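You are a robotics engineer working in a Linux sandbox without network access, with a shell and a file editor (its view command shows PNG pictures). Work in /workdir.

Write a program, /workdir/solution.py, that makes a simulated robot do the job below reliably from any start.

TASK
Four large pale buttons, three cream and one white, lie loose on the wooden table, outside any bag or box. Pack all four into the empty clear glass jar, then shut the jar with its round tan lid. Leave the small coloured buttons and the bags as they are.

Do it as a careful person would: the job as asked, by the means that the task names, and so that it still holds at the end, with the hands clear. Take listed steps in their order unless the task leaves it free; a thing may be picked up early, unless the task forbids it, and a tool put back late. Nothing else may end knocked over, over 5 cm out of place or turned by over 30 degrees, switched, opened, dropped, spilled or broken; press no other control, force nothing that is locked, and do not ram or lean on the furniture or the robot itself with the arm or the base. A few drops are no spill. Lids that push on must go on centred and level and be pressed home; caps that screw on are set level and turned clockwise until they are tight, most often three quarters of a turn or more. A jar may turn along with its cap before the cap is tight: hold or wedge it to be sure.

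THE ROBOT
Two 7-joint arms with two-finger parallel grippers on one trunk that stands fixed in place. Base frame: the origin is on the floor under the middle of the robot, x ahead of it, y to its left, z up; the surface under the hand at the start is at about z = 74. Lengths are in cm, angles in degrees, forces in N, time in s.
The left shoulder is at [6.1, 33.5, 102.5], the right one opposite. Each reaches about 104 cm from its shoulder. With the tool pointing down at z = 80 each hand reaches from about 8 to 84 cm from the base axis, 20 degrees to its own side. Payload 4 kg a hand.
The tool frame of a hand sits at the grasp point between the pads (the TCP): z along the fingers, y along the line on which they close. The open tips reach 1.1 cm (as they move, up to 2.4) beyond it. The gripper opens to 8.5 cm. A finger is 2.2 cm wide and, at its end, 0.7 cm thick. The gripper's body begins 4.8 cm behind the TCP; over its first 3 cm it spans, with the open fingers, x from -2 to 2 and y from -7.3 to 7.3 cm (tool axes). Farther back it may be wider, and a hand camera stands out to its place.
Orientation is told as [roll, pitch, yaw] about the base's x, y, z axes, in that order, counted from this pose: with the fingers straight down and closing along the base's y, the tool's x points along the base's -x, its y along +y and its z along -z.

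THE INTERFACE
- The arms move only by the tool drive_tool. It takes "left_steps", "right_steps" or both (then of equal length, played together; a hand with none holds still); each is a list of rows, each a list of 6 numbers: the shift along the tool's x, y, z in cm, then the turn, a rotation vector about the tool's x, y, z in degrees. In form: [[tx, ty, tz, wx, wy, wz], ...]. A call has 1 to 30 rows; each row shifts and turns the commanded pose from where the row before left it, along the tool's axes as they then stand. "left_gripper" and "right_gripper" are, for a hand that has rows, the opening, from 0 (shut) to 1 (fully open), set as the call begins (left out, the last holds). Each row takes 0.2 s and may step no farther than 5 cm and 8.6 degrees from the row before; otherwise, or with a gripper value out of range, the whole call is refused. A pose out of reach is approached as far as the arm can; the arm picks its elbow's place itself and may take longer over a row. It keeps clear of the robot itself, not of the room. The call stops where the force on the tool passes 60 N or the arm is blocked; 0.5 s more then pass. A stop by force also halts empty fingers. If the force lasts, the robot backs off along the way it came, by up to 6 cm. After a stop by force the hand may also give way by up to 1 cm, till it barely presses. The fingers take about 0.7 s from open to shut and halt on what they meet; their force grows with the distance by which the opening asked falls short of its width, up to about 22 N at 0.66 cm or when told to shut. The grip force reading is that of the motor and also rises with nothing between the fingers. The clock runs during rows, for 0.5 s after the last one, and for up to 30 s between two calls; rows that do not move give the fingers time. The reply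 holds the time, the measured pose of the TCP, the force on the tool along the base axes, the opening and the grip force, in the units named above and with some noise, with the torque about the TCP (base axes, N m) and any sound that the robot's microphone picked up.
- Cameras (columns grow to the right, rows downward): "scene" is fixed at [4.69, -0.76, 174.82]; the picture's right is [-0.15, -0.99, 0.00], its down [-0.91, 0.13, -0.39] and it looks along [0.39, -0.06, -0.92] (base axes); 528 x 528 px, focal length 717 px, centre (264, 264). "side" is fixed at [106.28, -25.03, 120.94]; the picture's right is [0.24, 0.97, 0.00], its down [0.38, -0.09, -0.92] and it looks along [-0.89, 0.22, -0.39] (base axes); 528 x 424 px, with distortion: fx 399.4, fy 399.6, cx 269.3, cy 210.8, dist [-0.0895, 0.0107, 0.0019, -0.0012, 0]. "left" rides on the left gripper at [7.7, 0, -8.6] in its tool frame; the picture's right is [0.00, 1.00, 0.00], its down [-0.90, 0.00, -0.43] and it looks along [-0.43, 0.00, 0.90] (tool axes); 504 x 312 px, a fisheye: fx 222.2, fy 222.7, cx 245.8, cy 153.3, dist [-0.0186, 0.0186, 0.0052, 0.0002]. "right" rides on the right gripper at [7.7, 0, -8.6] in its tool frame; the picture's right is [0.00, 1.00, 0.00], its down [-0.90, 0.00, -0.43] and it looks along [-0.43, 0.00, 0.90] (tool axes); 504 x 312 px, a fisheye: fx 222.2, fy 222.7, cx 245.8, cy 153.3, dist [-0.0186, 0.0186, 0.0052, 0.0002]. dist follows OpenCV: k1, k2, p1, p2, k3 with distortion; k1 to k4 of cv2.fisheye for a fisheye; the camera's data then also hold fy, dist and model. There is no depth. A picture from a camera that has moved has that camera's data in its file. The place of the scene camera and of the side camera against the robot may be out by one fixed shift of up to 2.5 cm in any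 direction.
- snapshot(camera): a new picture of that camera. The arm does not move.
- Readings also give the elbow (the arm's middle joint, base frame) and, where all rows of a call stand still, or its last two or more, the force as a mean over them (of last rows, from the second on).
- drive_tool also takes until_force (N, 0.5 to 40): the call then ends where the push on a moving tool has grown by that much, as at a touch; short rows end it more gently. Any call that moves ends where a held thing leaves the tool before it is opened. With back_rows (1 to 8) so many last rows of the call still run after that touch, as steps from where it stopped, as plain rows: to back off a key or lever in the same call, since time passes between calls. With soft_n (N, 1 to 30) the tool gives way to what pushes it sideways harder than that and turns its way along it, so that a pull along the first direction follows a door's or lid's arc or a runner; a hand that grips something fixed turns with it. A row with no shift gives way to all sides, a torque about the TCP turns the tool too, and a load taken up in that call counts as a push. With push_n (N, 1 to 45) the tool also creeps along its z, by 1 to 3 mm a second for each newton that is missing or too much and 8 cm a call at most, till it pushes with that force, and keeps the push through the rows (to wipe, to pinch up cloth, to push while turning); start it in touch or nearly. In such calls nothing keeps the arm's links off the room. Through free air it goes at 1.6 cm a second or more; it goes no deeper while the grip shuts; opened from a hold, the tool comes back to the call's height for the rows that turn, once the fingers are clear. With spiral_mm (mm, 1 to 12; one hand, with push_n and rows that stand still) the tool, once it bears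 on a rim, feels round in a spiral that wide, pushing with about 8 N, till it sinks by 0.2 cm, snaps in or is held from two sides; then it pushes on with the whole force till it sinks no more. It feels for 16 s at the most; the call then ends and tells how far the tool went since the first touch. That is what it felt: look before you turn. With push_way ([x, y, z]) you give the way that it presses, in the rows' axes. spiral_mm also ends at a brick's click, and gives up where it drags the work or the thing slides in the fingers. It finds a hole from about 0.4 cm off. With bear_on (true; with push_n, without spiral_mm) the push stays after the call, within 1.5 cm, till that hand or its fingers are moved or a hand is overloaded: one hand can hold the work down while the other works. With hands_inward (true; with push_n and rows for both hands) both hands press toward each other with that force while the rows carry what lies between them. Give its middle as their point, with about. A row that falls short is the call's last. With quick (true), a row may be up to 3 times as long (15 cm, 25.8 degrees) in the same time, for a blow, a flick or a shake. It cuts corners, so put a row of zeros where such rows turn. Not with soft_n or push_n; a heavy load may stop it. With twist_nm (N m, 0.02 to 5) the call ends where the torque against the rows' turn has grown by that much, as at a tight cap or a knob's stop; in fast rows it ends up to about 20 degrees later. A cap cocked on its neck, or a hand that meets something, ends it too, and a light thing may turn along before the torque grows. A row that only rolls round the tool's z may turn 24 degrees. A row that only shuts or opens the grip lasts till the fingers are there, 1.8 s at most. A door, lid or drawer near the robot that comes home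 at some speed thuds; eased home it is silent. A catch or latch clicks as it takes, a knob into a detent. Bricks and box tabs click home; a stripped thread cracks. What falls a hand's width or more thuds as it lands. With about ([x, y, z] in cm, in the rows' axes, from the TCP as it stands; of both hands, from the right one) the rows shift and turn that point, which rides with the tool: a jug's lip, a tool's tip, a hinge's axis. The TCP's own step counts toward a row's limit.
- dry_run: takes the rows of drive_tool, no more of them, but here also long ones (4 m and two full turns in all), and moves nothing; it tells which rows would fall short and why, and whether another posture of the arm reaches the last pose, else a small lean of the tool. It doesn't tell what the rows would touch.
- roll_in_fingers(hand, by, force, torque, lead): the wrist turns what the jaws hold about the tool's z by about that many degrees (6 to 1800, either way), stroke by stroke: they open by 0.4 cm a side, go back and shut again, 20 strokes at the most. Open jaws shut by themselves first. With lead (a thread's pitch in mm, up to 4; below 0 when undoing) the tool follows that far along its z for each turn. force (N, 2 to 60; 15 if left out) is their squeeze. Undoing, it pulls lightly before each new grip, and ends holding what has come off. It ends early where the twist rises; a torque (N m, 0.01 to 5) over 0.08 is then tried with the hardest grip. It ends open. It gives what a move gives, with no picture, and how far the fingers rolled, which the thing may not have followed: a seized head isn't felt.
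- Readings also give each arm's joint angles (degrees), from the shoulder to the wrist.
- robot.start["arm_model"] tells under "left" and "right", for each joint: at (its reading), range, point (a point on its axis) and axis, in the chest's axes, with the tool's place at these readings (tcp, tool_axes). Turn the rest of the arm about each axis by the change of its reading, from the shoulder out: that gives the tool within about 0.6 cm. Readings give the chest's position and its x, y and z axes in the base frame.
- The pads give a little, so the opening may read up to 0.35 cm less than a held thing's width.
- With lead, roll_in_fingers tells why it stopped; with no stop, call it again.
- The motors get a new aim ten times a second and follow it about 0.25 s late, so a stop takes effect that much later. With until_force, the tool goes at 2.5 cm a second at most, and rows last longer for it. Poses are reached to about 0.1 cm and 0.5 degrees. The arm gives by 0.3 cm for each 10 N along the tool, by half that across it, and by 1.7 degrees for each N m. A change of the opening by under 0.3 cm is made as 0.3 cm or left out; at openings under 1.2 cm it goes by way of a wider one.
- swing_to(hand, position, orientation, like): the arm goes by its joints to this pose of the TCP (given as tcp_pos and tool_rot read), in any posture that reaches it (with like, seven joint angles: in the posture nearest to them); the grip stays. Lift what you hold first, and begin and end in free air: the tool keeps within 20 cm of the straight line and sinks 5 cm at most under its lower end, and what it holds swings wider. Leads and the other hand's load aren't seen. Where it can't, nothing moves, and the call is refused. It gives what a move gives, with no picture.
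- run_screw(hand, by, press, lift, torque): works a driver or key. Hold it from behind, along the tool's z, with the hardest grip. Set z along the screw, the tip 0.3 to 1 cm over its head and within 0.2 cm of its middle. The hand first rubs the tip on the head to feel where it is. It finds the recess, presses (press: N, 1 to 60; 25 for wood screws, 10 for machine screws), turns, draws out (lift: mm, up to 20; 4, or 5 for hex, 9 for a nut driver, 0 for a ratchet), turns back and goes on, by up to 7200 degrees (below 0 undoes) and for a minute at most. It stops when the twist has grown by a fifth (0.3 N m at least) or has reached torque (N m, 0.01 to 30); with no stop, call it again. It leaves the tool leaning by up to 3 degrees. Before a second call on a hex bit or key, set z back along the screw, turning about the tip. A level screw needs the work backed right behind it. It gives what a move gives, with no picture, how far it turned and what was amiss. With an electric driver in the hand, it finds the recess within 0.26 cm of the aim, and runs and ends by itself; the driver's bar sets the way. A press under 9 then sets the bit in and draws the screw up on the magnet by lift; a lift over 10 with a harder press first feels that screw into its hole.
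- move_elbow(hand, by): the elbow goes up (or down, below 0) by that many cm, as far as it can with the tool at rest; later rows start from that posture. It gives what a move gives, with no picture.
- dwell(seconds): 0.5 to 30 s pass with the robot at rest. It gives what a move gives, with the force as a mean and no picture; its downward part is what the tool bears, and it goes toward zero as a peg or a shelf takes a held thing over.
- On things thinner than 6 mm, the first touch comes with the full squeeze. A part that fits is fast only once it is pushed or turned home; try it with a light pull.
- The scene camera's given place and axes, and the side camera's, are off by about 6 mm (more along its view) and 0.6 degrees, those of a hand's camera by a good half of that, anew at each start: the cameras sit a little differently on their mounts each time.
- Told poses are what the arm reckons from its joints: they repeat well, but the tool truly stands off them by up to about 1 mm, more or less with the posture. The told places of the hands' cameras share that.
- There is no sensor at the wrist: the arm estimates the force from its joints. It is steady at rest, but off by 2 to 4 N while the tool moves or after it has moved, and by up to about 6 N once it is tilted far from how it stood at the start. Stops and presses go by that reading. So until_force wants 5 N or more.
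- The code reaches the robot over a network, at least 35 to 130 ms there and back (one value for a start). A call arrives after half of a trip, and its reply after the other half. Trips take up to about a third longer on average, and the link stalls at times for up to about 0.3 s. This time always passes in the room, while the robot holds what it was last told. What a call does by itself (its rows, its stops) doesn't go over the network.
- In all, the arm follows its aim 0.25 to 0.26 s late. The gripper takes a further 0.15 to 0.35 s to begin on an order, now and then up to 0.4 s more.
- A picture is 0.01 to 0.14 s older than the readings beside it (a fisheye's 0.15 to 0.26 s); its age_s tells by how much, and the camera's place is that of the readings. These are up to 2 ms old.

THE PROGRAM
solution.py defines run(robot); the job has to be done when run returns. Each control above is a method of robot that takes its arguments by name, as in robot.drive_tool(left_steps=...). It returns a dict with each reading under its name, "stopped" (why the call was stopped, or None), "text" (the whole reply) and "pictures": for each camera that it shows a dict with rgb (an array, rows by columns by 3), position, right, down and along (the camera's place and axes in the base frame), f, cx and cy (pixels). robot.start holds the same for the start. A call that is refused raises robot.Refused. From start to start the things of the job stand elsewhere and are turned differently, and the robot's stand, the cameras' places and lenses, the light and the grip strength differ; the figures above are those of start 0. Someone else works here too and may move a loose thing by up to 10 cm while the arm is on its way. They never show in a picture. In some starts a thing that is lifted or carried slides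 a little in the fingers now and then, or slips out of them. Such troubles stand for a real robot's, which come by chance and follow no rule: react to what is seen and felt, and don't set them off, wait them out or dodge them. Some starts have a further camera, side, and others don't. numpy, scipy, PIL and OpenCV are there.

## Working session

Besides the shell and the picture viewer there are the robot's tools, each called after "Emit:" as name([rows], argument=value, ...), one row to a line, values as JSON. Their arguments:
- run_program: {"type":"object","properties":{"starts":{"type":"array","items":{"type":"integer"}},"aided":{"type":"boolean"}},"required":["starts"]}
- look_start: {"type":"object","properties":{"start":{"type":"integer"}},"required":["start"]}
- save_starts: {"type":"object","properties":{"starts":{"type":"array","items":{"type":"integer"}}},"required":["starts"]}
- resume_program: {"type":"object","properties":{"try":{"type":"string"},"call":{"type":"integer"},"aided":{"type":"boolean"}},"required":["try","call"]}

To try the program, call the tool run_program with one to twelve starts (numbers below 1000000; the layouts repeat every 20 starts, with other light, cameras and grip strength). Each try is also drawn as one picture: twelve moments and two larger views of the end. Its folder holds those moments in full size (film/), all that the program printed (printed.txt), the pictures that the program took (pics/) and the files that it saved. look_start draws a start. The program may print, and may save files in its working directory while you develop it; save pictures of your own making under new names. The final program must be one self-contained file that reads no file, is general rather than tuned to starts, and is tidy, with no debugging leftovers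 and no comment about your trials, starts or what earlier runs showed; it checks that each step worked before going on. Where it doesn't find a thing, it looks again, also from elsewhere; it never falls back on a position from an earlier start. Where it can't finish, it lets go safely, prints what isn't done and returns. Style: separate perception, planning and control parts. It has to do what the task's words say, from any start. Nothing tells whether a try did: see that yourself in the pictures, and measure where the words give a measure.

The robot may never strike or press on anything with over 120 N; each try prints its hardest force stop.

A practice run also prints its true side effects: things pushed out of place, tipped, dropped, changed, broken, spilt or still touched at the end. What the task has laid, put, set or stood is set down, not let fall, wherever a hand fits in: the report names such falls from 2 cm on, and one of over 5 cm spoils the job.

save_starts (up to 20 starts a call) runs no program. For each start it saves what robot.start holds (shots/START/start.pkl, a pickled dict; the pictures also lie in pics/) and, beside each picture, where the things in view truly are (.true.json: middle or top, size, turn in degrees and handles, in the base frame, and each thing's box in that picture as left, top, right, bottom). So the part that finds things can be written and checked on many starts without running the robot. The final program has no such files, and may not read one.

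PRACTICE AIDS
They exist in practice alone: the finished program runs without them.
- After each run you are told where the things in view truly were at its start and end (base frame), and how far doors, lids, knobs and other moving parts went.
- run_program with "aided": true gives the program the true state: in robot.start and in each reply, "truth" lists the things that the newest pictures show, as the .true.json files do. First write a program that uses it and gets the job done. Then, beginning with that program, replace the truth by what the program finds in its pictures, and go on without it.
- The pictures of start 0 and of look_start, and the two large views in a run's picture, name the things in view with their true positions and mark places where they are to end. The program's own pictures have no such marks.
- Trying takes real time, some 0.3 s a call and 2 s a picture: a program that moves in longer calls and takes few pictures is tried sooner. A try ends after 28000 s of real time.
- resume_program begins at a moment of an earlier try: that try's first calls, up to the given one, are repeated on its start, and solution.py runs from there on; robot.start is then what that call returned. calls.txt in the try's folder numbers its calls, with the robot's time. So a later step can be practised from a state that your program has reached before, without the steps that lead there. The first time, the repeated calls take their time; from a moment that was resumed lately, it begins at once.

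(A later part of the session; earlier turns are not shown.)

View /workdir/runs/002_start0/film.png

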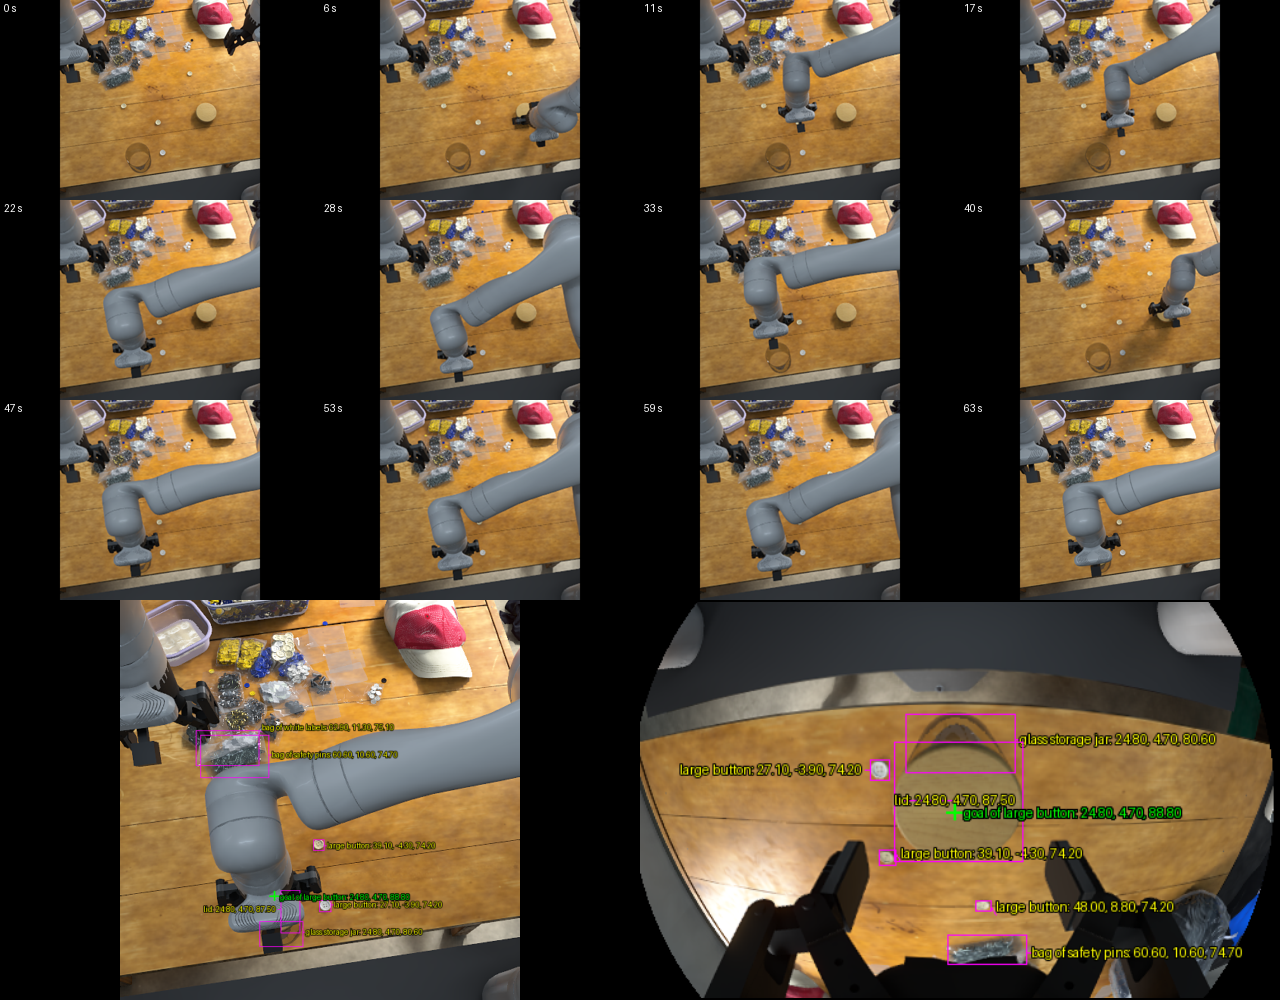

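```bash
cd /workdir; cat > mont.py <<'EOF'
import pickle,sys,cv2,numpy as np
def mont(ims,cols,out,size=None):
    if size: ims=[cv2.resize(i,size) for i in ims]
    while len(ims)%cols: ims.append(np.zeros_like(ims[0]))
    cv2.imwrite(out,np.vstack([np.hstack(ims[i:i+cols]) for i in range(0,len(ims),cols)]))
if __name__=='__main__':
    log=pickle.load(open(sys.argv[1]+'/log.pkl','rb'))
    a,b=int(sys.argv[2]),int(sys.argv[3])
    ims=[]
    for k,(tag,side,r) in list(enumerate(log))[a:b]:
        for c,p in r['pictures'].items():
            im=cv2.resize(p['rgb'][:,:,::-1],(504,312)).copy()
            cv2.putText(im,f'{k} {tag}',(5,20),0,0.6,(0,255,0),2);ims.append(im)
    mont(ims,3,'v/m.png' if len(sys.argv)<5 else sys.argv[4])
EOF
python3 mont.py runs/002_start0 0 15 v/m1.png; python3 mont.py runs/002_start0 15 33 v/m2.png; cat runs/002_start0/calls.txt | head -20 | cut -c1-200
```

```text
1 1.4 s drive_tool
2 1.5 s snapshot
3 2.7 s drive_tool
4 2.8 s snapshot
5 4.0 s drive_tool
6 4.1 s snapshot
7 6.2 s drive_tool
8 6.3 s snapshot
9 8.4 s drive_tool
10 10.2 s drive_tool
11 10.3 s snapshot
12 11.3 s drive_tool
13 11.4 s snapshot
14 12.2 s drive_tool
15 12.3 s snapshot
16 14.5 s drive_tool
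17 15.3 s drive_tool
18 15.4 s snapshot
19 17.0 s drive_tool
20 17.1 s snapshot
```

View /workdir/v/m1.png

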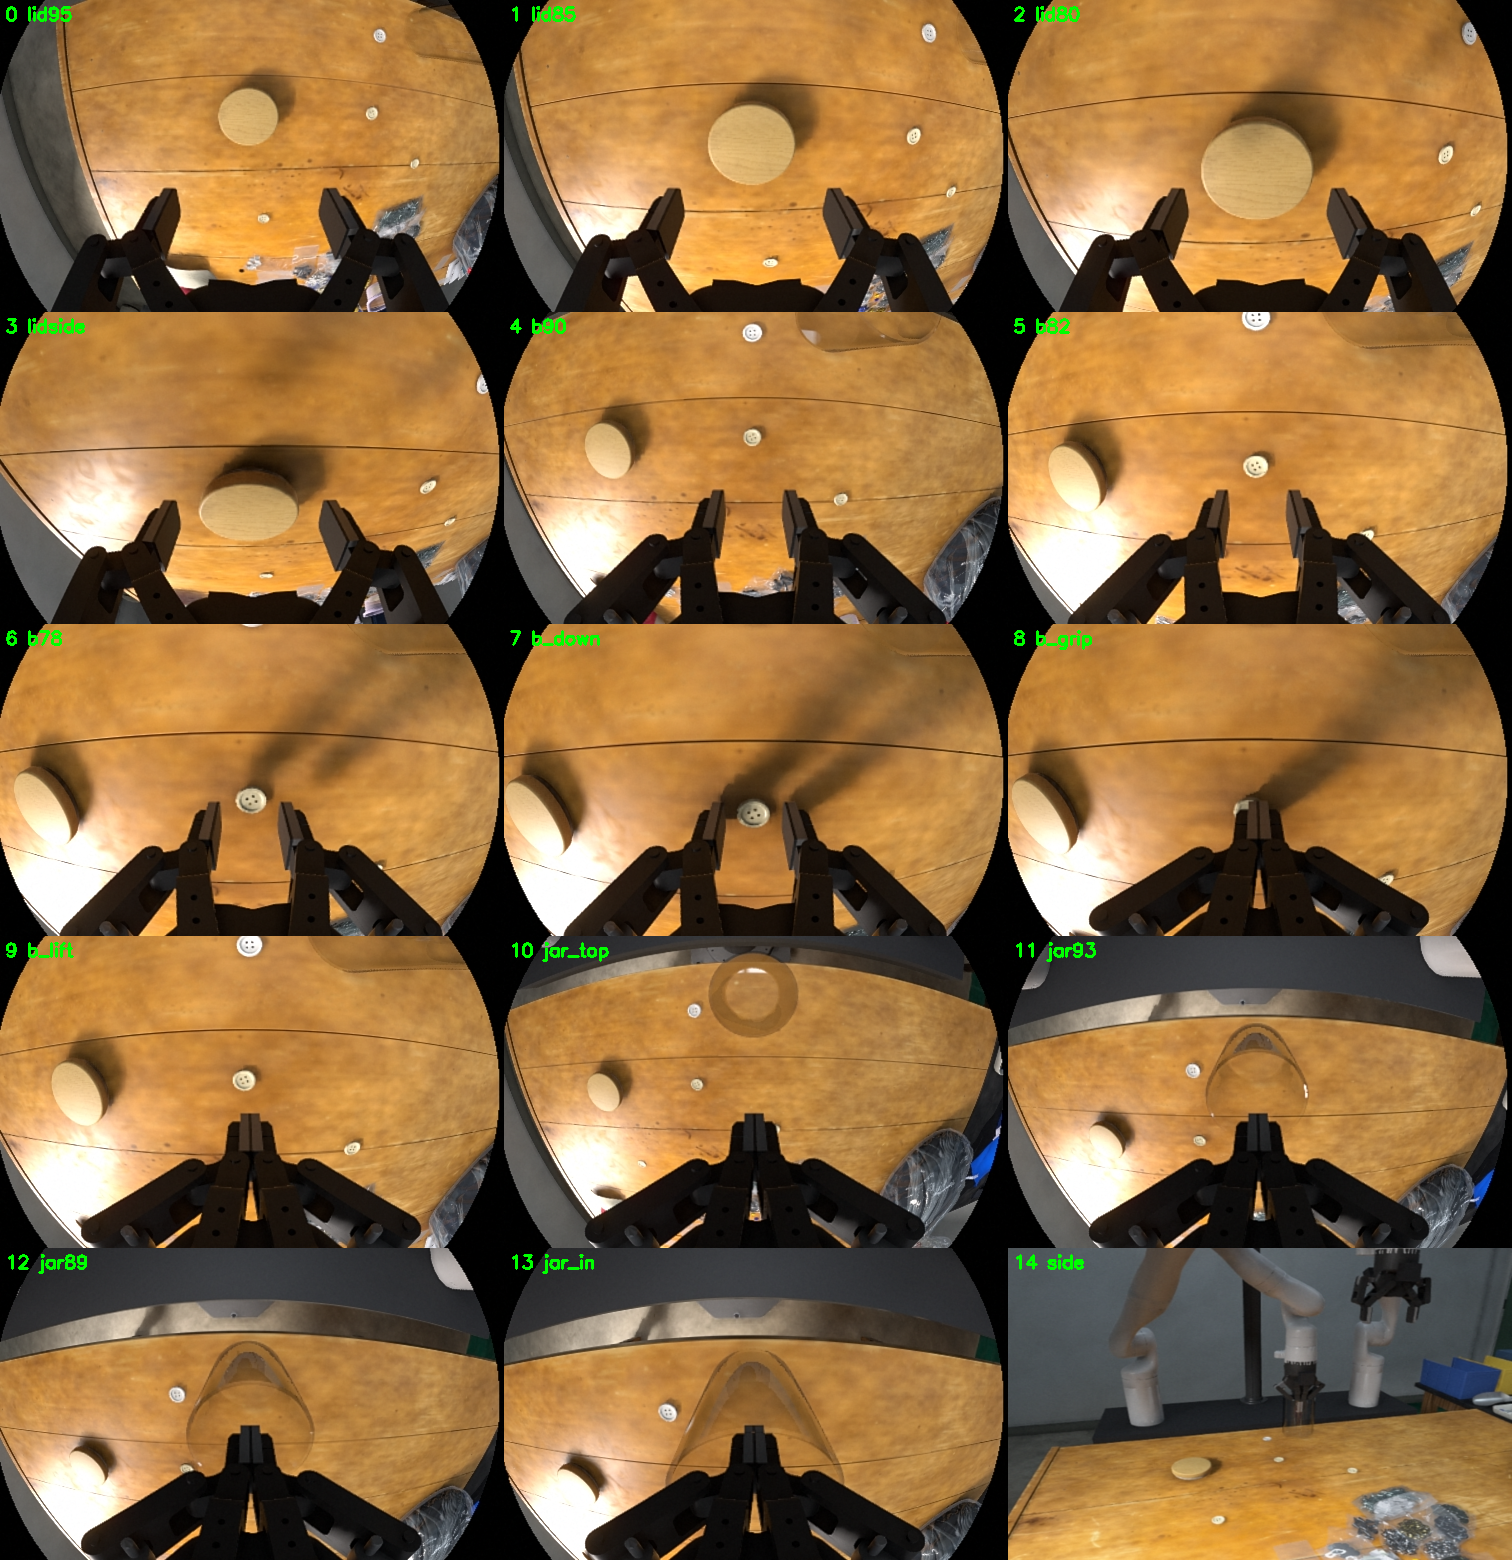

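View /workdir/v/m2.png

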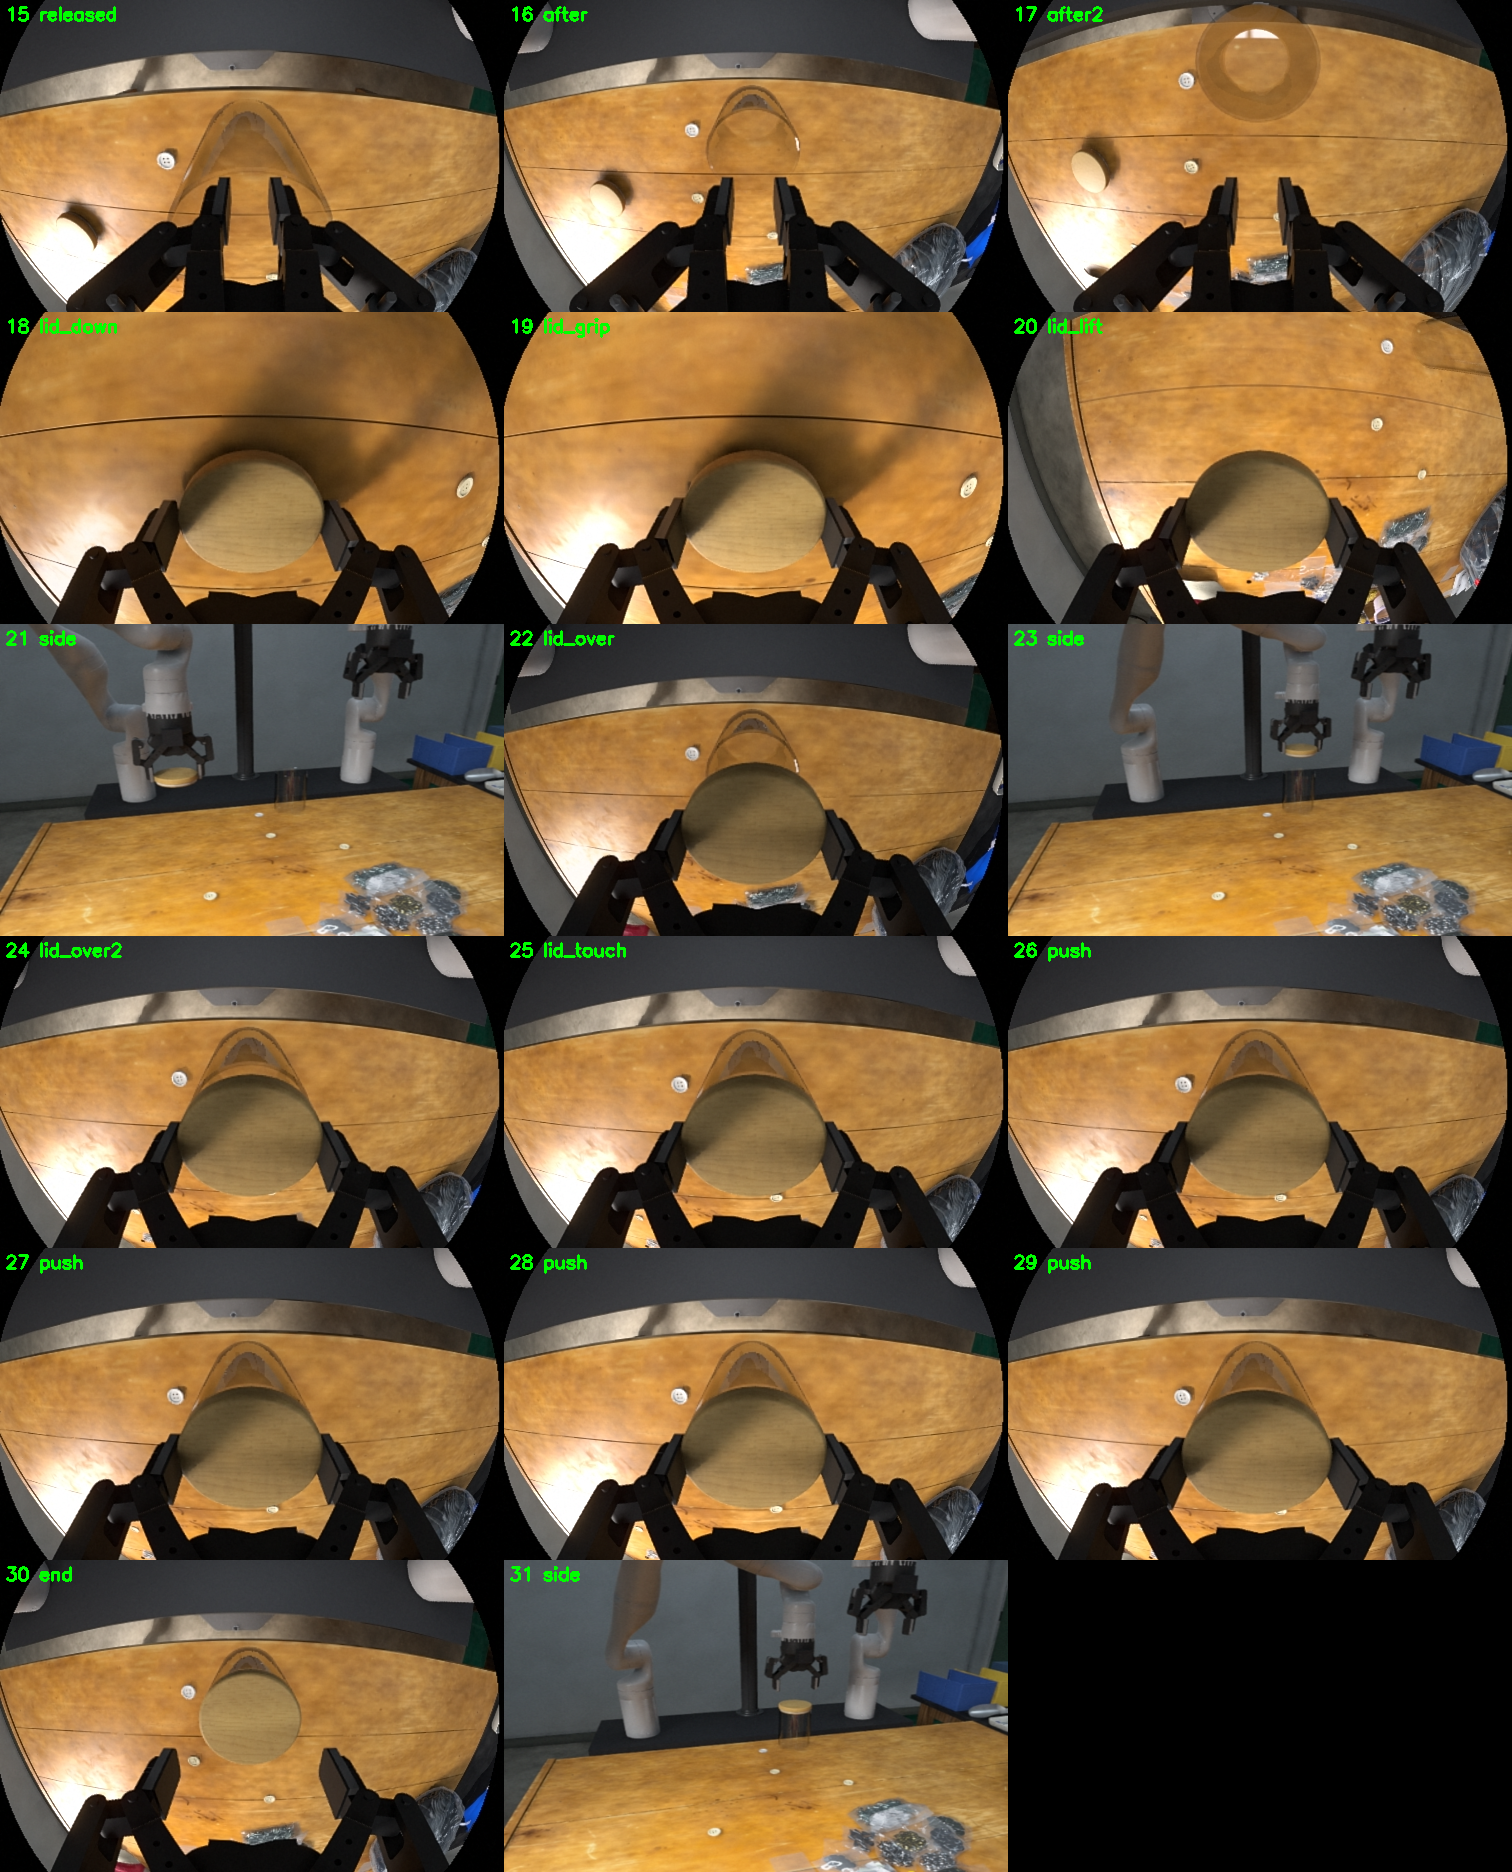

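```bash
cd /workdir; cat > explib.py <<'EOF'
import numpy as np, pickle, time
from scipy.spatial.transform import Rotation as Rot
R0=np.diag([-1.,1.,-1.])
def rot_of(rpy): return Rot.from_euler('xyz',rpy,degrees=True).as_matrix()@R0
class H:
    def __init__(s,robot,side,log):
        s.r=robot;s.side=side;s.log=log;s.last=robot.start;s.cp=s.p;s.cR=s.R
    @property
    def p(s): return np.array(s.last[s.side+'_tcp_pos'],float)
    @property
    def R(s): return rot_of(s.last[s.side+'_tool_rot'])
    @property
    def op(s): return s.last[s.side+'_opening']
    def rows(s,p,R,step=4.5,turn=8):
        p0,Ra=s.cp,s.cR
        rv=Rot.from_matrix(Ra.T@R).as_rotvec()
        n=int(max(1,np.ceil(np.linalg.norm(p-p0)/step),np.ceil(np.degrees(np.linalg.norm(rv))/turn)))
        out=[]
        for i in range(n):
            Ri=Ra@Rot.from_rotvec(rv*i/n).as_matrix()
            out.append([float(v) for v in np.r_[Ri.T@(p-p0)/n,np.degrees(rv)/n]])
        return out
    def drive(s,rows,grip=None,tag='',**kw):
        a={s.side+'_steps':rows}
        if grip is not None:a[s.side+'_gripper']=grip
        s.last=r=s.r.drive_tool(**a,**kw)
        k=s.side
        for row in rows:
            s.cp=s.cp+s.cR@np.array(row[:3]);s.cR=s.cR@Rot.from_rotvec(row[3:],degrees=True).as_matrix()
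        err=s.p-s.cp
        if r['stopped'] or 'push_n' in kw or np.linalg.norm(err)>1: s.cp=s.p;s.cR=s.R
        print(tag,'t',r['time'],r[k+'_tcp_pos'],r[k+'_tool_rot'],'err',err.round(2),'F',r[k+'_contact_force'],'op',r[k+'_opening'],r[k+'_gripper_force'],'stop',(r['stopped'] or '')[:80],[l for l in r['text'].split('\n') if not l.startswith(('left','right','chest','time','stopped'))])
        return r
    def go(s,p,rpy=(0,0,0),grip=None,step=4.5,tag='',**kw):
        rows=s.rows(np.array(p,float),rot_of(rpy),step)
        for i in range(0,len(rows),30):
            r=s.drive(rows[i:i+30],grip,tag,**kw)
            if r['stopped']:break
        return r
    def grip(s,g,n=1,tag='grip',**kw): return s.drive([[0]*6]*n,g,tag,**kw)
    def snap(s,tag,cam=None):
        r=s.r.snapshot(camera=cam or s.side)
        r['hand']=dict(s.last);r['hand'].pop('pictures',None)
        s.log.append((tag,s.side,r));return r
def things(r,name): return [t for t in r['truth'] if t['name']==name]
def nearest(r,name,xy): return min(things(r,name),key=lambda t:np.linalg.norm(np.array(t['centre'][:2])-xy))
EOF
cat explib.py > solution.py; cat >> solution.py <<'EOF'
def run(robot):
    log=[]
    try:
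        h=H(robot,'right',log)
        b=np.array([39.1,-3.9]);jar=np.array([24.8,4.7]);lid=np.array([40.,-23.])
        h.go([*b,90],grip=0.38)
        for dz,g,kw in [(0,0,{}),(0.05,0,{}),(0.1,0,{}),(0.15,0,{}),(0.2,0,{}),(-0.1,0,{}),(0.1,0.2,{}),(0.2,0.2,{}),(0,0,dict(push_n=4))]:
            print('=====',dz,g,kw)
            h.go([*b,77.2],grip=0.38)
            h.go([*b,75.7],step=0.15,until_force=6,tag='touch')
            z=h.p[2]
            if dz: h.go(h.cp+[0,0,dz])
            h.grip(g,**kw)
            h.go(h.cp+[0,0,3]);r=h.snap('lift');t=nearest(r,'large button',b);print(t)
            if h.op>1:
                h.go([*b,z+0.2]);h.grip(0.38);h.go([*b,80]);r=h.snap('put');t=nearest(r,'large button',b);print(t)
            b=np.array(t['centre'][:2])
        h.go([*b,77.2],grip=0.38)
        h.go([*b,75.7],step=0.15,until_force=6,tag='touch')
        h.grip(0)
        h.go([*b,93]);h.go([*jar,93]);h.go([*jar,88]);h.snap('jar88')
        r=h.go([*jar,82],step=0.3,until_force=6,tag='touchjar')
        h.go(h.cp+[0,0,0.6]);h.snap('jar_in')
        r=h.grip(0.29);h.snap('released')
        h.go([*jar,95]);h.snap('after')
        h.go([*(jar+[7.7,0]),92]);r=h.snap('after2');print(things(r,'large button'))
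        h.go([*lid,95],grip=1)
        h.go([lid[0]-14,lid[1],92],(0,0,0))
        h.go([*lid,95],grip=1)
        h.go([*lid,78])
        h.go([*lid,75.8],step=0.3,until_force=6,tag='lid down')
        h.grip(0)
        h.go([*lid,92]);h.go([*jar,92])
        l=H(robot,'left',log)
        l.go([24.8,30,105],(0,0,0))
        l.go([24.8,30,100],(0,0,-90))
        l.go([24.8,19,87],(-25,0,-90))
        l.snap('l1')
        l.go([24.8,16,84],(0,-55,-90))
        l.snap('l2')
        r=h.go([*jar,86],step=0.2,until_force=8,tag='lid touch')
        l.snap('l3')
        h.grip(1);h.go(h.cp+[0,0,5]);l.snap('l4')
        h.grip(0)
        r=h.go([*jar,89],step=0.2,until_force=8,tag='lid touch')
        for f in (10,20,30,45):
            r=h.drive([[0]*6]*6,tag='push%d'%f,push_n=f)
            r=l.snap('push');print(things(r,'lid'),things(r,'glass storage jar'))
        h.go(h.cp+[0,0,8]);l.snap('end')
    finally:
        pickle.dump(log,open('log.pkl','wb'))
EOF
```

```text
(no output)
```

Emit:
run_program(starts=[0], aided=true)

```text
start 0: the program ran to its end; ended at 152 s after 136 calls; force stops 0; side effects: none; picture: runs/003_start0/film.png
truly, at the start (base frame, cm): large button middle [58.7, -20.2, 74.2], turned 89.0 degrees; glass storage jar middle [24.8, 4.7, 80.6], turned 65.0 degrees; large button middle [27.1, -3.9, 74.2], turned -175.0 degrees; large button middle [48.0, 8.8, 74.2], turned -97.0 degrees; large button middle [39.1, -3.9, 74.2], turned -152.0 degrees; lid middle [40.0, -23.0, 75.0], turned 90.0 degrees; bag of safety pins middle [60.6, 10.6, 74.7], turned 90.0 degrees; bag of white labels middle [62.9, 11.3, 75.1], turned 90.0 degrees
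truly, at the end (base frame, cm): large button middle [58.7, -20.2, 74.2], turned 89.0 degrees; glass storage jar middle [24.8, 4.7, 80.6], turned 65.0 degrees; large button middle [27.1, -3.9, 74.2], turned -175.0 degrees; large button middle [48.0, 8.8, 74.2], turned -97.0 degrees; large button middle [24.9, 4.7, 74.6], turned -155.0 degrees; lid middle [24.8, 4.7, 87.4], turned 90.0 degrees; bag of safety pins middle [60.6, 10.6, 74.7], turned 90.0 degrees; bag of white labels middle [62.9, 11.3, 75.1], turned 90.0 degrees; bag of olive buttons middle [68.2, 17.2, 74.7], turned 90.0 degrees

 t 128.8 [24.9, 17.18, 85.11] [-11.3, -34.8, -86.4] err [0.1  1.18 1.11] F [-0.2, -0.4, -1.0] op 8.53 0.1 stop  []
lid touch t 134.0 [24.81, 4.68, 88.38] [0.0, 0.0, 0.1] err [ 0.01 -0.02  2.19] F [-0.6, -0.7, 1.7] op 8.0 22.0 stop stopped in row 22 (right hand): the force on the tool changed by as much as was  []
grip t 135.3 [24.92, 4.65, 88.4] [0.0, 0.0, 0.1] err [ 0.11 -0.03  0.02] F [-1.9, -0.7, 1.0] op 8.53 0.1 stop  []
 t 137.0 [24.79, 4.57, 93.28] [-0.1, 0.0, 0.1] err [-0.02 -0.11 -0.1 ] F [-0.1, -1.0, 0.5] op 8.53 0.1 stop  []
grip t 139.6 [24.8, 4.58, 93.31] [0.0, 0.0, 0.1] err [-0.01 -0.1  -0.07] F [0.0, -0.9, 0.6] op 0.0 12.9 stop  []
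lid touch t 143.3 [24.8, 4.68, 90.88] [0.0, 0.0, 0.1] err [-0.   -0.02  1.88] F [-0.4, -1.2, 1.2] op 0.0 12.1 stop stopped in row 15 (right hand): the force on the tool changed by as much as was  []
push10 t 145.1 [24.8, 4.7, 90.86] [0.1, -0.1, 0.1] err [ 0.    0.02 -0.02] F [-0.6, -1.4, 9.0] op 0.0 12.2 stop  []
[{'name': 'lid', 'centre': [24.8, 4.7, 87.5], 'size': [8.0, 8.0, 2.0], 'yaw': 90.0, 'tilt': 0, 'foot_top_z': [86.5, 88.5]}] [{'name': 'glass storage jar', 'centre': [24.8, 4.7, 80.6], 'size': [8.0, 8.0, 13.1], 'yaw': 65.0, 'tilt': 0, 'foot_top_z': [74.0, 87.1]}]
push20 t 147.0 [24.77, 4.66, 90.75] [0.0, -0.1, 0.1] err [-0.03 -0.04 -0.11] F [-1.1, -5.5, 19.1] op 0.0 12.0 stop  ['heard: snap']
[{'name': 'lid', 'centre': [24.8, 4.7, 87.4], 'size': [8.0, 8.0, 2.0], 'yaw': 90.0, 'tilt': 0, 'foot_top_z': [86.3, 88.4]}] [{'name': 'glass storage jar', 'centre': [24.8, 4.7, 80.6], 'size': [8.0, 8.0, 13.1], 'yaw': 65.0, 'tilt': 0, 'foot_top_z': [74.0, 87.1]}]
push30 t 148.9 [24.77, 4.67, 90.74] [0.0, -0.2, 0.1] err [ 0.    0.01 -0.01] F [-1.7, -8.2, 30.3] op 0.0 12.2 stop  []
[{'name': 'lid', 'centre': [24.8, 4.7, 87.4], 'size': [8.0, 8.0, 2.0], 'yaw': 90.0, 'tilt': 0, 'foot_top_z': [86.3, 88.4]}] [{'name': 'glass storage jar', 'centre': [24.8, 4.7, 80.6], 'size': [8.0, 8.0, 13.1], 'yaw': 65.0, 'tilt': 0, 'foot_top_z': [74.0, 87.1]}]
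push45 t 150.9 [24.77, 4.69, 90.74] [0.0, -0.3, 0.1] err [0.   0.02 0.  ] F [-2.4, -11.9, 45.4] op 0.0 12.2 stop  []
[{'name': 'lid', 'centre': [24.8, 4.7, 87.4], 'size': [8.0, 8.0, 2.0], 'yaw': 90.0, 'tilt': 0, 'foot_top_z': [86.3, 88.4]}] [{'name': 'glass storage jar', 'centre': [24.8, 4.7, 80.6], 'size': [8.0, 8.0, 13.1], 'yaw': 65.0, 'tilt': 0, 'foot_top_z': [74.0, 87.1]}]
 t 152.1 [24.9, 4.62, 96.84] [0.2, 0.1, 0.1] err [ 0.13 -0.07 -1.9 ] F [-1.9, -1.5, 0.9] op 0.0 12.5 stop  []
```

```bash
cd /workdir; cut -c1-210 runs/003_start0/printed.txt | grep -v "^ t" | head -90;  grep "^ t" runs/003_start0/printed.txt | cut -c1-150 | tail -24; python3 mont.py runs/003_start0 14 40
```

```text
===== 0 0 {}
touch t 6.3 [39.13, -3.97, 76.32] [0.0, -0.1, -0.1] err [ 0.03 -0.07  0.62] F [-1.5, -0.6, 2.5] op 3.28 0.0 stop stopped in row 8 (right hand): the force on the tool changed by as much as was a []
grip t 7.9 [39.15, -3.95, 76.4] [0.0, -0.1, -0.1] err [0.02 0.02 0.08] F [-1.4, -0.9, 3.5] op 2.03 21.3 stop  []
{'name': 'large button', 'centre': [39.1, -3.9, 77.0], 'size': [2.1, 2.0, 0.4], 'yaw': -153.0, 'tilt': 0, 'foot_top_z': [76.8, 77.2]}
grip t 11.6 [39.11, -3.8, 76.46] [0.0, -0.1, -0.1] err [ 0.01  0.1  -0.06] F [0.7, -0.4, 1.3] op 3.28 0.1 stop  []
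{'name': 'large button', 'centre': [39.1, -3.8, 74.2], 'size': [2.1, 2.0, 0.4], 'yaw': -153.0, 'tilt': 0, 'foot_top_z': [74.0, 74.4]}
===== 0.05 0 {}
touch t 15.6 [39.13, -3.74, 76.31] [0.0, -0.1, -0.1] err [0.03 0.06 0.61] F [-0.7, -0.5, 1.2] op 3.25 0.1 stop stopped in row 9 (right hand): the force on the tool changed by as much as was a []
grip t 17.6 [39.09, -3.71, 76.39] [0.1, 0.2, 0.3] err [-0.04  0.03  0.03] F [-1.0, -1.5, 1.8] op 2.03 22.0 stop  []
{'name': 'large button', 'centre': [39.0, -3.7, 77.2], 'size': [2.1, 2.0, 0.4], 'yaw': -153.0, 'tilt': 0, 'foot_top_z': [77.0, 77.4]}
grip t 20.7 [39.04, -3.84, 76.49] [0.1, 0.2, 0.4] err [-0.06 -0.04 -0.02] F [-0.6, -0.5, 2.0] op 3.25 0.0 stop  []
{'name': 'large button', 'centre': [39.0, -3.8, 74.2], 'size': [2.1, 2.0, 0.4], 'yaw': -154.0, 'tilt': 0, 'foot_top_z': [74.0, 74.4]}
===== 0.1 0 {}
touch t 24.7 [38.95, -3.8, 76.32] [0.1, 0.2, 0.4] err [-0.05  0.    0.62] F [-1.5, -0.6, 1.8] op 3.25 0.0 stop stopped in row 9 (right hand): the force on the tool changed by as much as was a []
grip t 26.7 [38.95, -3.8, 76.44] [0.1, 0.2, -0.2] err [0.   0.   0.02] F [-1.9, 0.0, 1.0] op 2.03 21.7 stop  []
{'name': 'large button', 'centre': [39.0, -3.8, 77.2], 'size': [2.1, 2.0, 0.4], 'yaw': -154.0, 'tilt': 0, 'foot_top_z': [77.0, 77.4]}
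grip t 29.6 [39.04, -3.8, 76.51] [0.0, 0.2, -0.1] err [ 0.04  0.   -0.01] F [-0.3, -0.8, 1.2] op 3.25 0.1 stop  []
{'name': 'large button', 'centre': [39.1, -3.8, 74.2], 'size': [2.1, 2.0, 0.4], 'yaw': -154.0, 'tilt': 0, 'foot_top_z': [74.0, 74.4]}
===== 0.15 0 {}
touch t 33.9 [39.09, -3.78, 76.31] [0.0, 0.2, -0.1] err [-0.01  0.02  0.61] F [-0.8, -1.6, 2.5] op 3.28 0.1 stop stopped in row 9 (right hand): the force on the tool changed by as much as was a []
grip t 35.9 [39.12, -3.79, 76.43] [0.0, -0.3, -0.2] err [ 0.03 -0.01 -0.03] F [-0.3, -1.9, 1.5] op 2.03 21.4 stop  []
{'name': 'large button', 'centre': [39.1, -3.8, 77.2], 'size': [2.1, 2.0, 0.4], 'yaw': -154.0, 'tilt': 0, 'foot_top_z': [77.0, 77.4]}
grip t 39.1 [39.14, -3.82, 76.49] [0.0, -0.3, -0.1] err [ 0.04 -0.02 -0.02] F [-1.4, -1.8, 0.4] op 3.25 0.2 stop  []
{'name': 'large button', 'centre': [39.1, -3.8, 74.2], 'size': [2.1, 2.0, 0.4], 'yaw': -154.0, 'tilt': 0, 'foot_top_z': [74.0, 74.4]}
===== 0.2 0 {}
touch t 43.2 [39.12, -3.79, 76.31] [0.0, -0.3, -0.1] err [0.02 0.01 0.61] F [-1.0, -1.0, 2.1] op 3.25 0.1 stop stopped in row 8 (right hand): the force on the tool changed by as much as was a []
grip t 45.2 [39.12, -3.79, 76.53] [0.0, 0.2, -0.1] err [0.   0.   0.02] F [-0.1, -0.6, 0.8] op 2.03 20.8 stop  []
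{'name': 'large button', 'centre': [39.2, -3.9, 77.2], 'size': [2.1, 2.0, 0.4], 'yaw': -154.0, 'tilt': 0, 'foot_top_z': [77.0, 77.4]}
grip t 48.3 [39.07, -3.84, 76.5] [0.0, 0.2, -0.1] err [-0.03 -0.04 -0.01] F [-1.4, -1.7, 1.4] op 3.28 0.0 stop  []
{'name': 'large button', 'centre': [39.1, -3.8, 74.2], 'size': [2.1, 2.0, 0.4], 'yaw': -154.0, 'tilt': 0, 'foot_top_z': [74.0, 74.4]}
===== -0.1 0 {}
touch t 52.3 [39.14, -3.86, 76.3] [0.0, 0.2, -0.1] err [ 0.04 -0.06  0.6 ] F [-0.6, -0.1, 2.5] op 3.28 0.0 stop stopped in row 8 (right hand): the force on the tool changed by as much as was a []
grip t 54.3 [39.09, -3.77, 76.42] [0.0, -0.3, -0.1] err [-0.05  0.09  0.22] F [-0.4, -0.5, 5.7] op 2.03 22.1 stop  []
{'name': 'large button', 'centre': [39.0, -3.8, 77.0], 'size': [2.1, 2.0, 0.4], 'yaw': -154.0, 'tilt': 0, 'foot_top_z': [76.8, 77.2]}
grip t 57.4 [39.05, -3.75, 76.52] [0.0, -0.4, -0.1] err [-0.05  0.05  0.02] F [-0.6, -2.3, -0.3] op 3.25 0.1 stop  []
{'name': 'large button', 'centre': [39.0, -3.8, 74.2], 'size': [2.1, 2.0, 0.4], 'yaw': -154.0, 'tilt': 0, 'foot_top_z': [74.0, 74.4]}
===== 0.1 0.2 {}
touch t 61.5 [39.0, -3.71, 76.33] [0.0, -0.3, -0.1] err [0.   0.09 0.63] F [-0.1, -1.3, 2.5] op 3.25 0.0 stop stopped in row 9 (right hand): the force on the tool changed by as much as was a []
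grip t 64.3 [38.99, -3.73, 76.42] [0.1, 0.2, 0.4] err [-0.01 -0.02 -0.01] F [-0.4, -2.3, 1.6] op 2.03 20.9 stop  []
{'name': 'large button', 'centre': [39.0, -3.7, 77.2], 'size': [2.1, 2.0, 0.4], 'yaw': -154.0, 'tilt': 0, 'foot_top_z': [77.1, 77.4]}
grip t 67.4 [38.98, -3.88, 76.49] [0.1, 0.2, 0.4] err [-0.02 -0.08 -0.04] F [-0.4, -1.3, 1.7] op 3.28 0.0 stop  []
{'name': 'large button', 'centre': [39.0, -3.9, 74.2], 'size': [2.1, 2.0, 0.4], 'yaw': -154.0, 'tilt': 0, 'foot_top_z': [74.0, 74.4]}
===== 0.2 0.2 {}
touch t 71.6 [38.94, -3.94, 76.31] [0.0, 0.2, 0.4] err [-0.06 -0.04  0.61] F [-2.3, -1.8, 1.1] op 3.28 0.7 stop stopped in row 9 (right hand): the force on the tool changed by as much as was a []
grip t 74.3 [38.99, -3.93, 76.53] [0.1, 0.2, -0.2] err [0.05 0.01 0.02] F [-1.6, -2.1, -0.2] op 2.03 19.3 stop  []
{'name': 'large button', 'centre': [39.0, -4.0, 77.2], 'size': [2.1, 2.0, 0.4], 'yaw': -154.0, 'tilt': 0, 'foot_top_z': [77.0, 77.4]}
grip t 77.7 [39.03, -3.91, 76.49] [0.1, 0.2, -0.2] err [ 0.03 -0.01 -0.02] F [-1.4, 0.7, 0.7] op 3.25 0.0 stop  []
{'name': 'large button', 'centre': [39.0, -3.9, 74.2], 'size': [2.1, 2.0, 0.4], 'yaw': -154.0, 'tilt': 0, 'foot_top_z': [74.0, 74.4]}
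===== 0 0 {'push_n': 4}
touch t 81.5 [39.03, -3.92, 76.32] [0.0, 0.1, -0.2] err [ 0.03 -0.02  0.62] F [-0.9, -1.6, 2.0] op 3.25 0.1 stop stopped in row 8 (right hand): the force on the tool changed by as much as was a []
grip t 82.9 [39.04, -3.9, 76.42] [0.0, 0.1, -0.1] err [0.01 0.02 0.1 ] F [-0.9, -0.5, 3.4] op 2.03 21.5 stop  []
{'name': 'large button', 'centre': [39.0, -4.0, 77.1], 'size': [2.1, 2.0, 0.4], 'yaw': -154.0, 'tilt': 0, 'foot_top_z': [76.9, 77.3]}
grip t 86.4 [38.98, -3.96, 76.4] [-0.1, -0.3, -0.1] err [-0.02 -0.06 -0.12] F [0.3, -1.5, 0.8] op 3.25 0.1 stop  []
{'name': 'large button', 'centre': [39.0, -4.0, 74.2], 'size': [2.1, 2.0, 0.4], 'yaw': -154.0, 'tilt': 0, 'foot_top_z': [74.0, 74.4]}
touch t 91.2 [38.96, -4.0, 76.31] [-0.1, -0.2, -0.1] err [-0.04  0.    0.61] F [-0.3, -1.1, 2.0] op 3.25 0.2 stop stopped in row 8 (right hand): the force on the tool changed by as much as was a []
grip t 92.8 [38.97, -3.98, 76.4] [0.0, -0.2, -0.1] err [0.01 0.02 0.09] F [-0.6, -0.9, 3.1] op 2.03 22.2 stop  []
touchjar t 99.8 [24.78, 4.71, 85.1] [0.1, 0.0, -0.1] err [-0.02  0.01  3.1 ] F [0.4, -0.6, 2.5] op 2.03 21.7 stop stopped in row 12 (right hand): the force on the tool changed by as much as was  []
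grip t 102.2 [24.77, 4.67, 85.73] [0.2, 0.0, -0.1] err [-0.01 -0.04  0.03] F [0.2, -0.8, 0.3] op 2.44 0.0 stop  ['heard: thud']
[{'name': 'large button', 'centre': [58.7, -20.2, 74.2], 'size': [2.1, 2.0, 0.4], 'yaw': 89.0, 'tilt': 0, 'foot_top_z': [74.0, 74.4]}, {'name': 'large button', 'centre': [27.1, -3.9, 74.2], 'size': [2.1, 2.0, 0
lid down t 113.9 [40.11, -23.05, 75.85] [0.0, 0.0, 0.1] err [ 0.11 -0.05  0.05] F [-0.9, -0.3, 1.2] op 8.53 0.1 stop  []
grip t 115.6 [40.12, -23.03, 75.89] [0.0, 0.0, 0.1] err [ 0.12 -0.03  0.09] F [-0.5, -0.4, 1.1] op 8.0 22.1 stop  []
lid touch t 134.0 [24.81, 4.68, 88.38] [0.0, 0.0, 0.1] err [ 0.01 -0.02  2.19] F [-0.6, -0.7, 1.7] op 8.0 22.0 stop stopped in row 22 (right hand): the force on the tool changed by as much as was  []
grip t 135.3 [24.92, 4.65, 88.4] [0.0, 0.0, 0.1] err [ 0.11 -0.03  0.02] F [-1.9, -0.7, 1.0] op 8.53 0.1 stop  []
grip t 139.6 [24.8, 4.58, 93.31] [0.0, 0.0, 0.1] err [-0.01 -0.1  -0.07] F [0.0, -0.9, 0.6] op 0.0 12.9 stop  []
lid touch t 143.3 [24.8, 4.68, 90.88] [0.0, 0.0, 0.1] err [-0.   -0.02  1.88] F [-0.4, -1.2, 1.2] op 0.0 12.1 stop stopped in row 15 (right hand): the force on the tool changed by as much as was  []
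push10 t 145.1 [24.8, 4.7, 90.86] [0.1, -0.1, 0.1] err [ 0.    0.02 -0.02] F [-0.6, -1.4, 9.0] op 0.0 12.2 stop  []
[{'name': 'lid', 'centre': [24.8, 4.7, 87.5], 'size': [8.0, 8.0, 2.0], 'yaw': 90.0, 'tilt': 0, 'foot_top_z': [86.5, 88.5]}] [{'name': 'glass storage jar', 'centre': [24.8, 4.7, 80.6], 'size': [8.0, 8.0, 13.1], 
push20 t 147.0 [24.77, 4.66, 90.75] [0.0, -0.1, 0.1] err [-0.03 -0.04 -0.11] F [-1.1, -5.5, 19.1] op 0.0 12.0 stop  ['heard: snap']
[{'name': 'lid', 'centre': [24.8, 4.7, 87.4], 'size': [8.0, 8.0, 2.0], 'yaw': 90.0, 'tilt': 0, 'foot_top_z': [86.3, 88.4]}] [{'name': 'glass storage jar', 'centre': [24.8, 4.7, 80.6], 'size': [8.0, 8.0, 13.1], 
push30 t 148.9 [24.77, 4.67, 90.74] [0.0, -0.2, 0.1] err [ 0.    0.01 -0.01] F [-1.7, -8.2, 30.3] op 0.0 12.2 stop  []
[{'name': 'lid', 'centre': [24.8, 4.7, 87.4], 'size': [8.0, 8.0, 2.0], 'yaw': 90.0, 'tilt': 0, 'foot_top_z': [86.3, 88.4]}] [{'name': 'glass storage jar', 'centre': [24.8, 4.7, 80.6], 'size': [8.0, 8.0, 13.1], 
push45 t 150.9 [24.77, 4.69, 90.74] [0.0, -0.3, 0.1] err [0.   0.02 0.  ] F [-2.4, -11.9, 45.4] op 0.0 12.2 stop  []
[{'name': 'lid', 'centre': [24.8, 4.7, 87.4], 'size': [8.0, 8.0, 2.0], 'yaw': 90.0, 'tilt': 0, 'foot_top_z': [86.3, 88.4]}] [{'name': 'glass storage jar', 'centre': [24.8, 4.7, 80.6], 'size': [8.0, 8.0, 13.1], 
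 t 78.4 [39.05, -3.9, 80.04] [0.2, 0.1, -0.2] err [0.05 0.   0.04] F [-0.8, -0.5, -0.1] op 3.25 0.0 stop  []
 t 79.3 [39.02, -3.88, 77.22] [0.0, 0.2, -0.1] err [0.02 0.02 0.02] F [-0.7, -1.6, -0.2] op 3.25 0.1 stop  []
 t 83.7 [39.0, -4.02, 79.31] [-0.1, -0.3, -0.1] err [-0.04 -0.12 -0.11] F [-1.6, -1.1, -0.1] op 2.03 21.9 stop  []
 t 85.4 [38.98, -3.96, 76.4] [-0.1, -0.3, -0.1] err [-0.02 -0.06 -0.12] F [0.3, -1.7, 0.6] op 2.03 21.9 stop  []
 t 87.9 [38.89, -3.89, 79.76] [-0.1, -0.2, -0.1] err [-0.11  0.01 -0.24] F [0.4, -0.3, 0.2] op 3.25 0.1 stop  []
 t 89.0 [38.96, -4.02, 77.02] [-0.1, -0.3, -0.1] err [-0.04 -0.02 -0.18] F [-0.4, -0.8, 1.8] op 3.25 0.0 stop  []
 t 94.2 [38.95, -4.04, 92.96] [0.1, 0.1, -0.1] err [-0.05 -0.04 -0.04] F [0.1, -1.3, -0.5] op 2.03 21.9 stop  []
 t 95.6 [24.77, 4.67, 93.04] [0.1, 0.0, -0.1] err [-0.03 -0.03  0.04] F [0.8, -0.9, 1.3] op 2.03 21.7 stop  []
 t 96.7 [24.78, 4.68, 88.02] [0.2, 0.0, -0.1] err [-0.02 -0.02  0.02] F [-1.4, -1.1, 0.8] op 2.03 21.9 stop  []
 t 100.6 [24.77, 4.67, 85.73] [0.2, 0.0, -0.1] err [-0.01 -0.04  0.03] F [0.2, -0.9, 0.3] op 2.03 22.2 stop  []
 t 103.5 [24.83, 4.66, 95.01] [0.3, 0.0, -0.1] err [ 0.03 -0.04  0.01] F [-0.4, -0.3, 0.1] op 2.44 0.2 stop  []
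 t 104.5 [32.54, 4.75, 91.97] [0.1, 0.3, -0.1] err [ 0.04  0.05 -0.03] F [-0.8, -1.0, 1.6] op 2.44 0.0 stop  []
 t 106.6 [40.08, -23.06, 95.04] [0.3, 0.0, 0.2] err [ 0.08 -0.06  0.04] F [-1.9, -0.6, 0.1] op 8.53 0.0 stop  []
 t 108.8 [26.08, -23.07, 92.09] [0.1, 0.0, 0.1] err [ 0.08 -0.07  0.09] F [0.0, -2.0, 0.1] op 8.53 0.0 stop  []
 t 110.3 [40.13, -23.04, 95.09] [0.0, 0.1, 0.1] err [ 0.13 -0.04  0.09] F [-2.0, -0.8, -0.4] op 8.53 0.1 stop  []
 t 111.7 [40.06, -22.95, 78.1] [0.0, 0.2, 0.0] err [0.06 0.05 0.1 ] F [1.3, -0.4, 0.7] op 8.53 0.0 stop  []
 t 117.0 [40.06, -22.95, 92.1] [0.0, 0.0, 0.1] err [0.06 0.05 0.1 ] F [0.0, -2.0, -0.6] op 8.0 21.9 stop  []
 t 119.2 [24.83, 4.72, 91.98] [-0.1, 0.0, 0.0] err [ 0.03  0.02 -0.02] F [-1.2, -2.8, 1.1] op 8.0 21.4 stop  []
 t 121.2 [24.75, 30.02, 105.02] [0.0, -0.2, 0.0] err [-0.05  0.02  0.02] F [0.9, 1.1, -0.2] op 8.53 0.1 stop  []
 t 124.5 [24.85, 30.03, 99.96] [-0.1, 0.1, -90.0] err [ 0.05  0.03 -0.04] F [0.5, -0.4, -1.7] op 8.53 0.0 stop  []
 t 126.7 [24.79, 19.0, 87.0] [-25.2, 0.1, -89.9] err [-0.01 -0.   -0.  ] F [0.6, -1.1, -0.8] op 8.53 0.1 stop  []
 t 128.8 [24.9, 17.18, 85.11] [-11.3, -34.8, -86.4] err [0.1  1.18 1.11] F [-0.2, -0.4, -1.0] op 8.53 0.1 stop  []
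 t 137.0 [24.79, 4.57, 93.28] [-0.1, 0.0, 0.1] err [-0.02 -0.11 -0.1 ] F [-0.1, -1.0, 0.5] op 8.53 0.1 stop  []
 t 152.1 [24.9, 4.62, 96.84] [0.2, 0.1, 0.1] err [ 0.13 -0.07 -1.9 ] F [-1.9, -1.5, 0.9] op 0.0 12.5 stop  []
```

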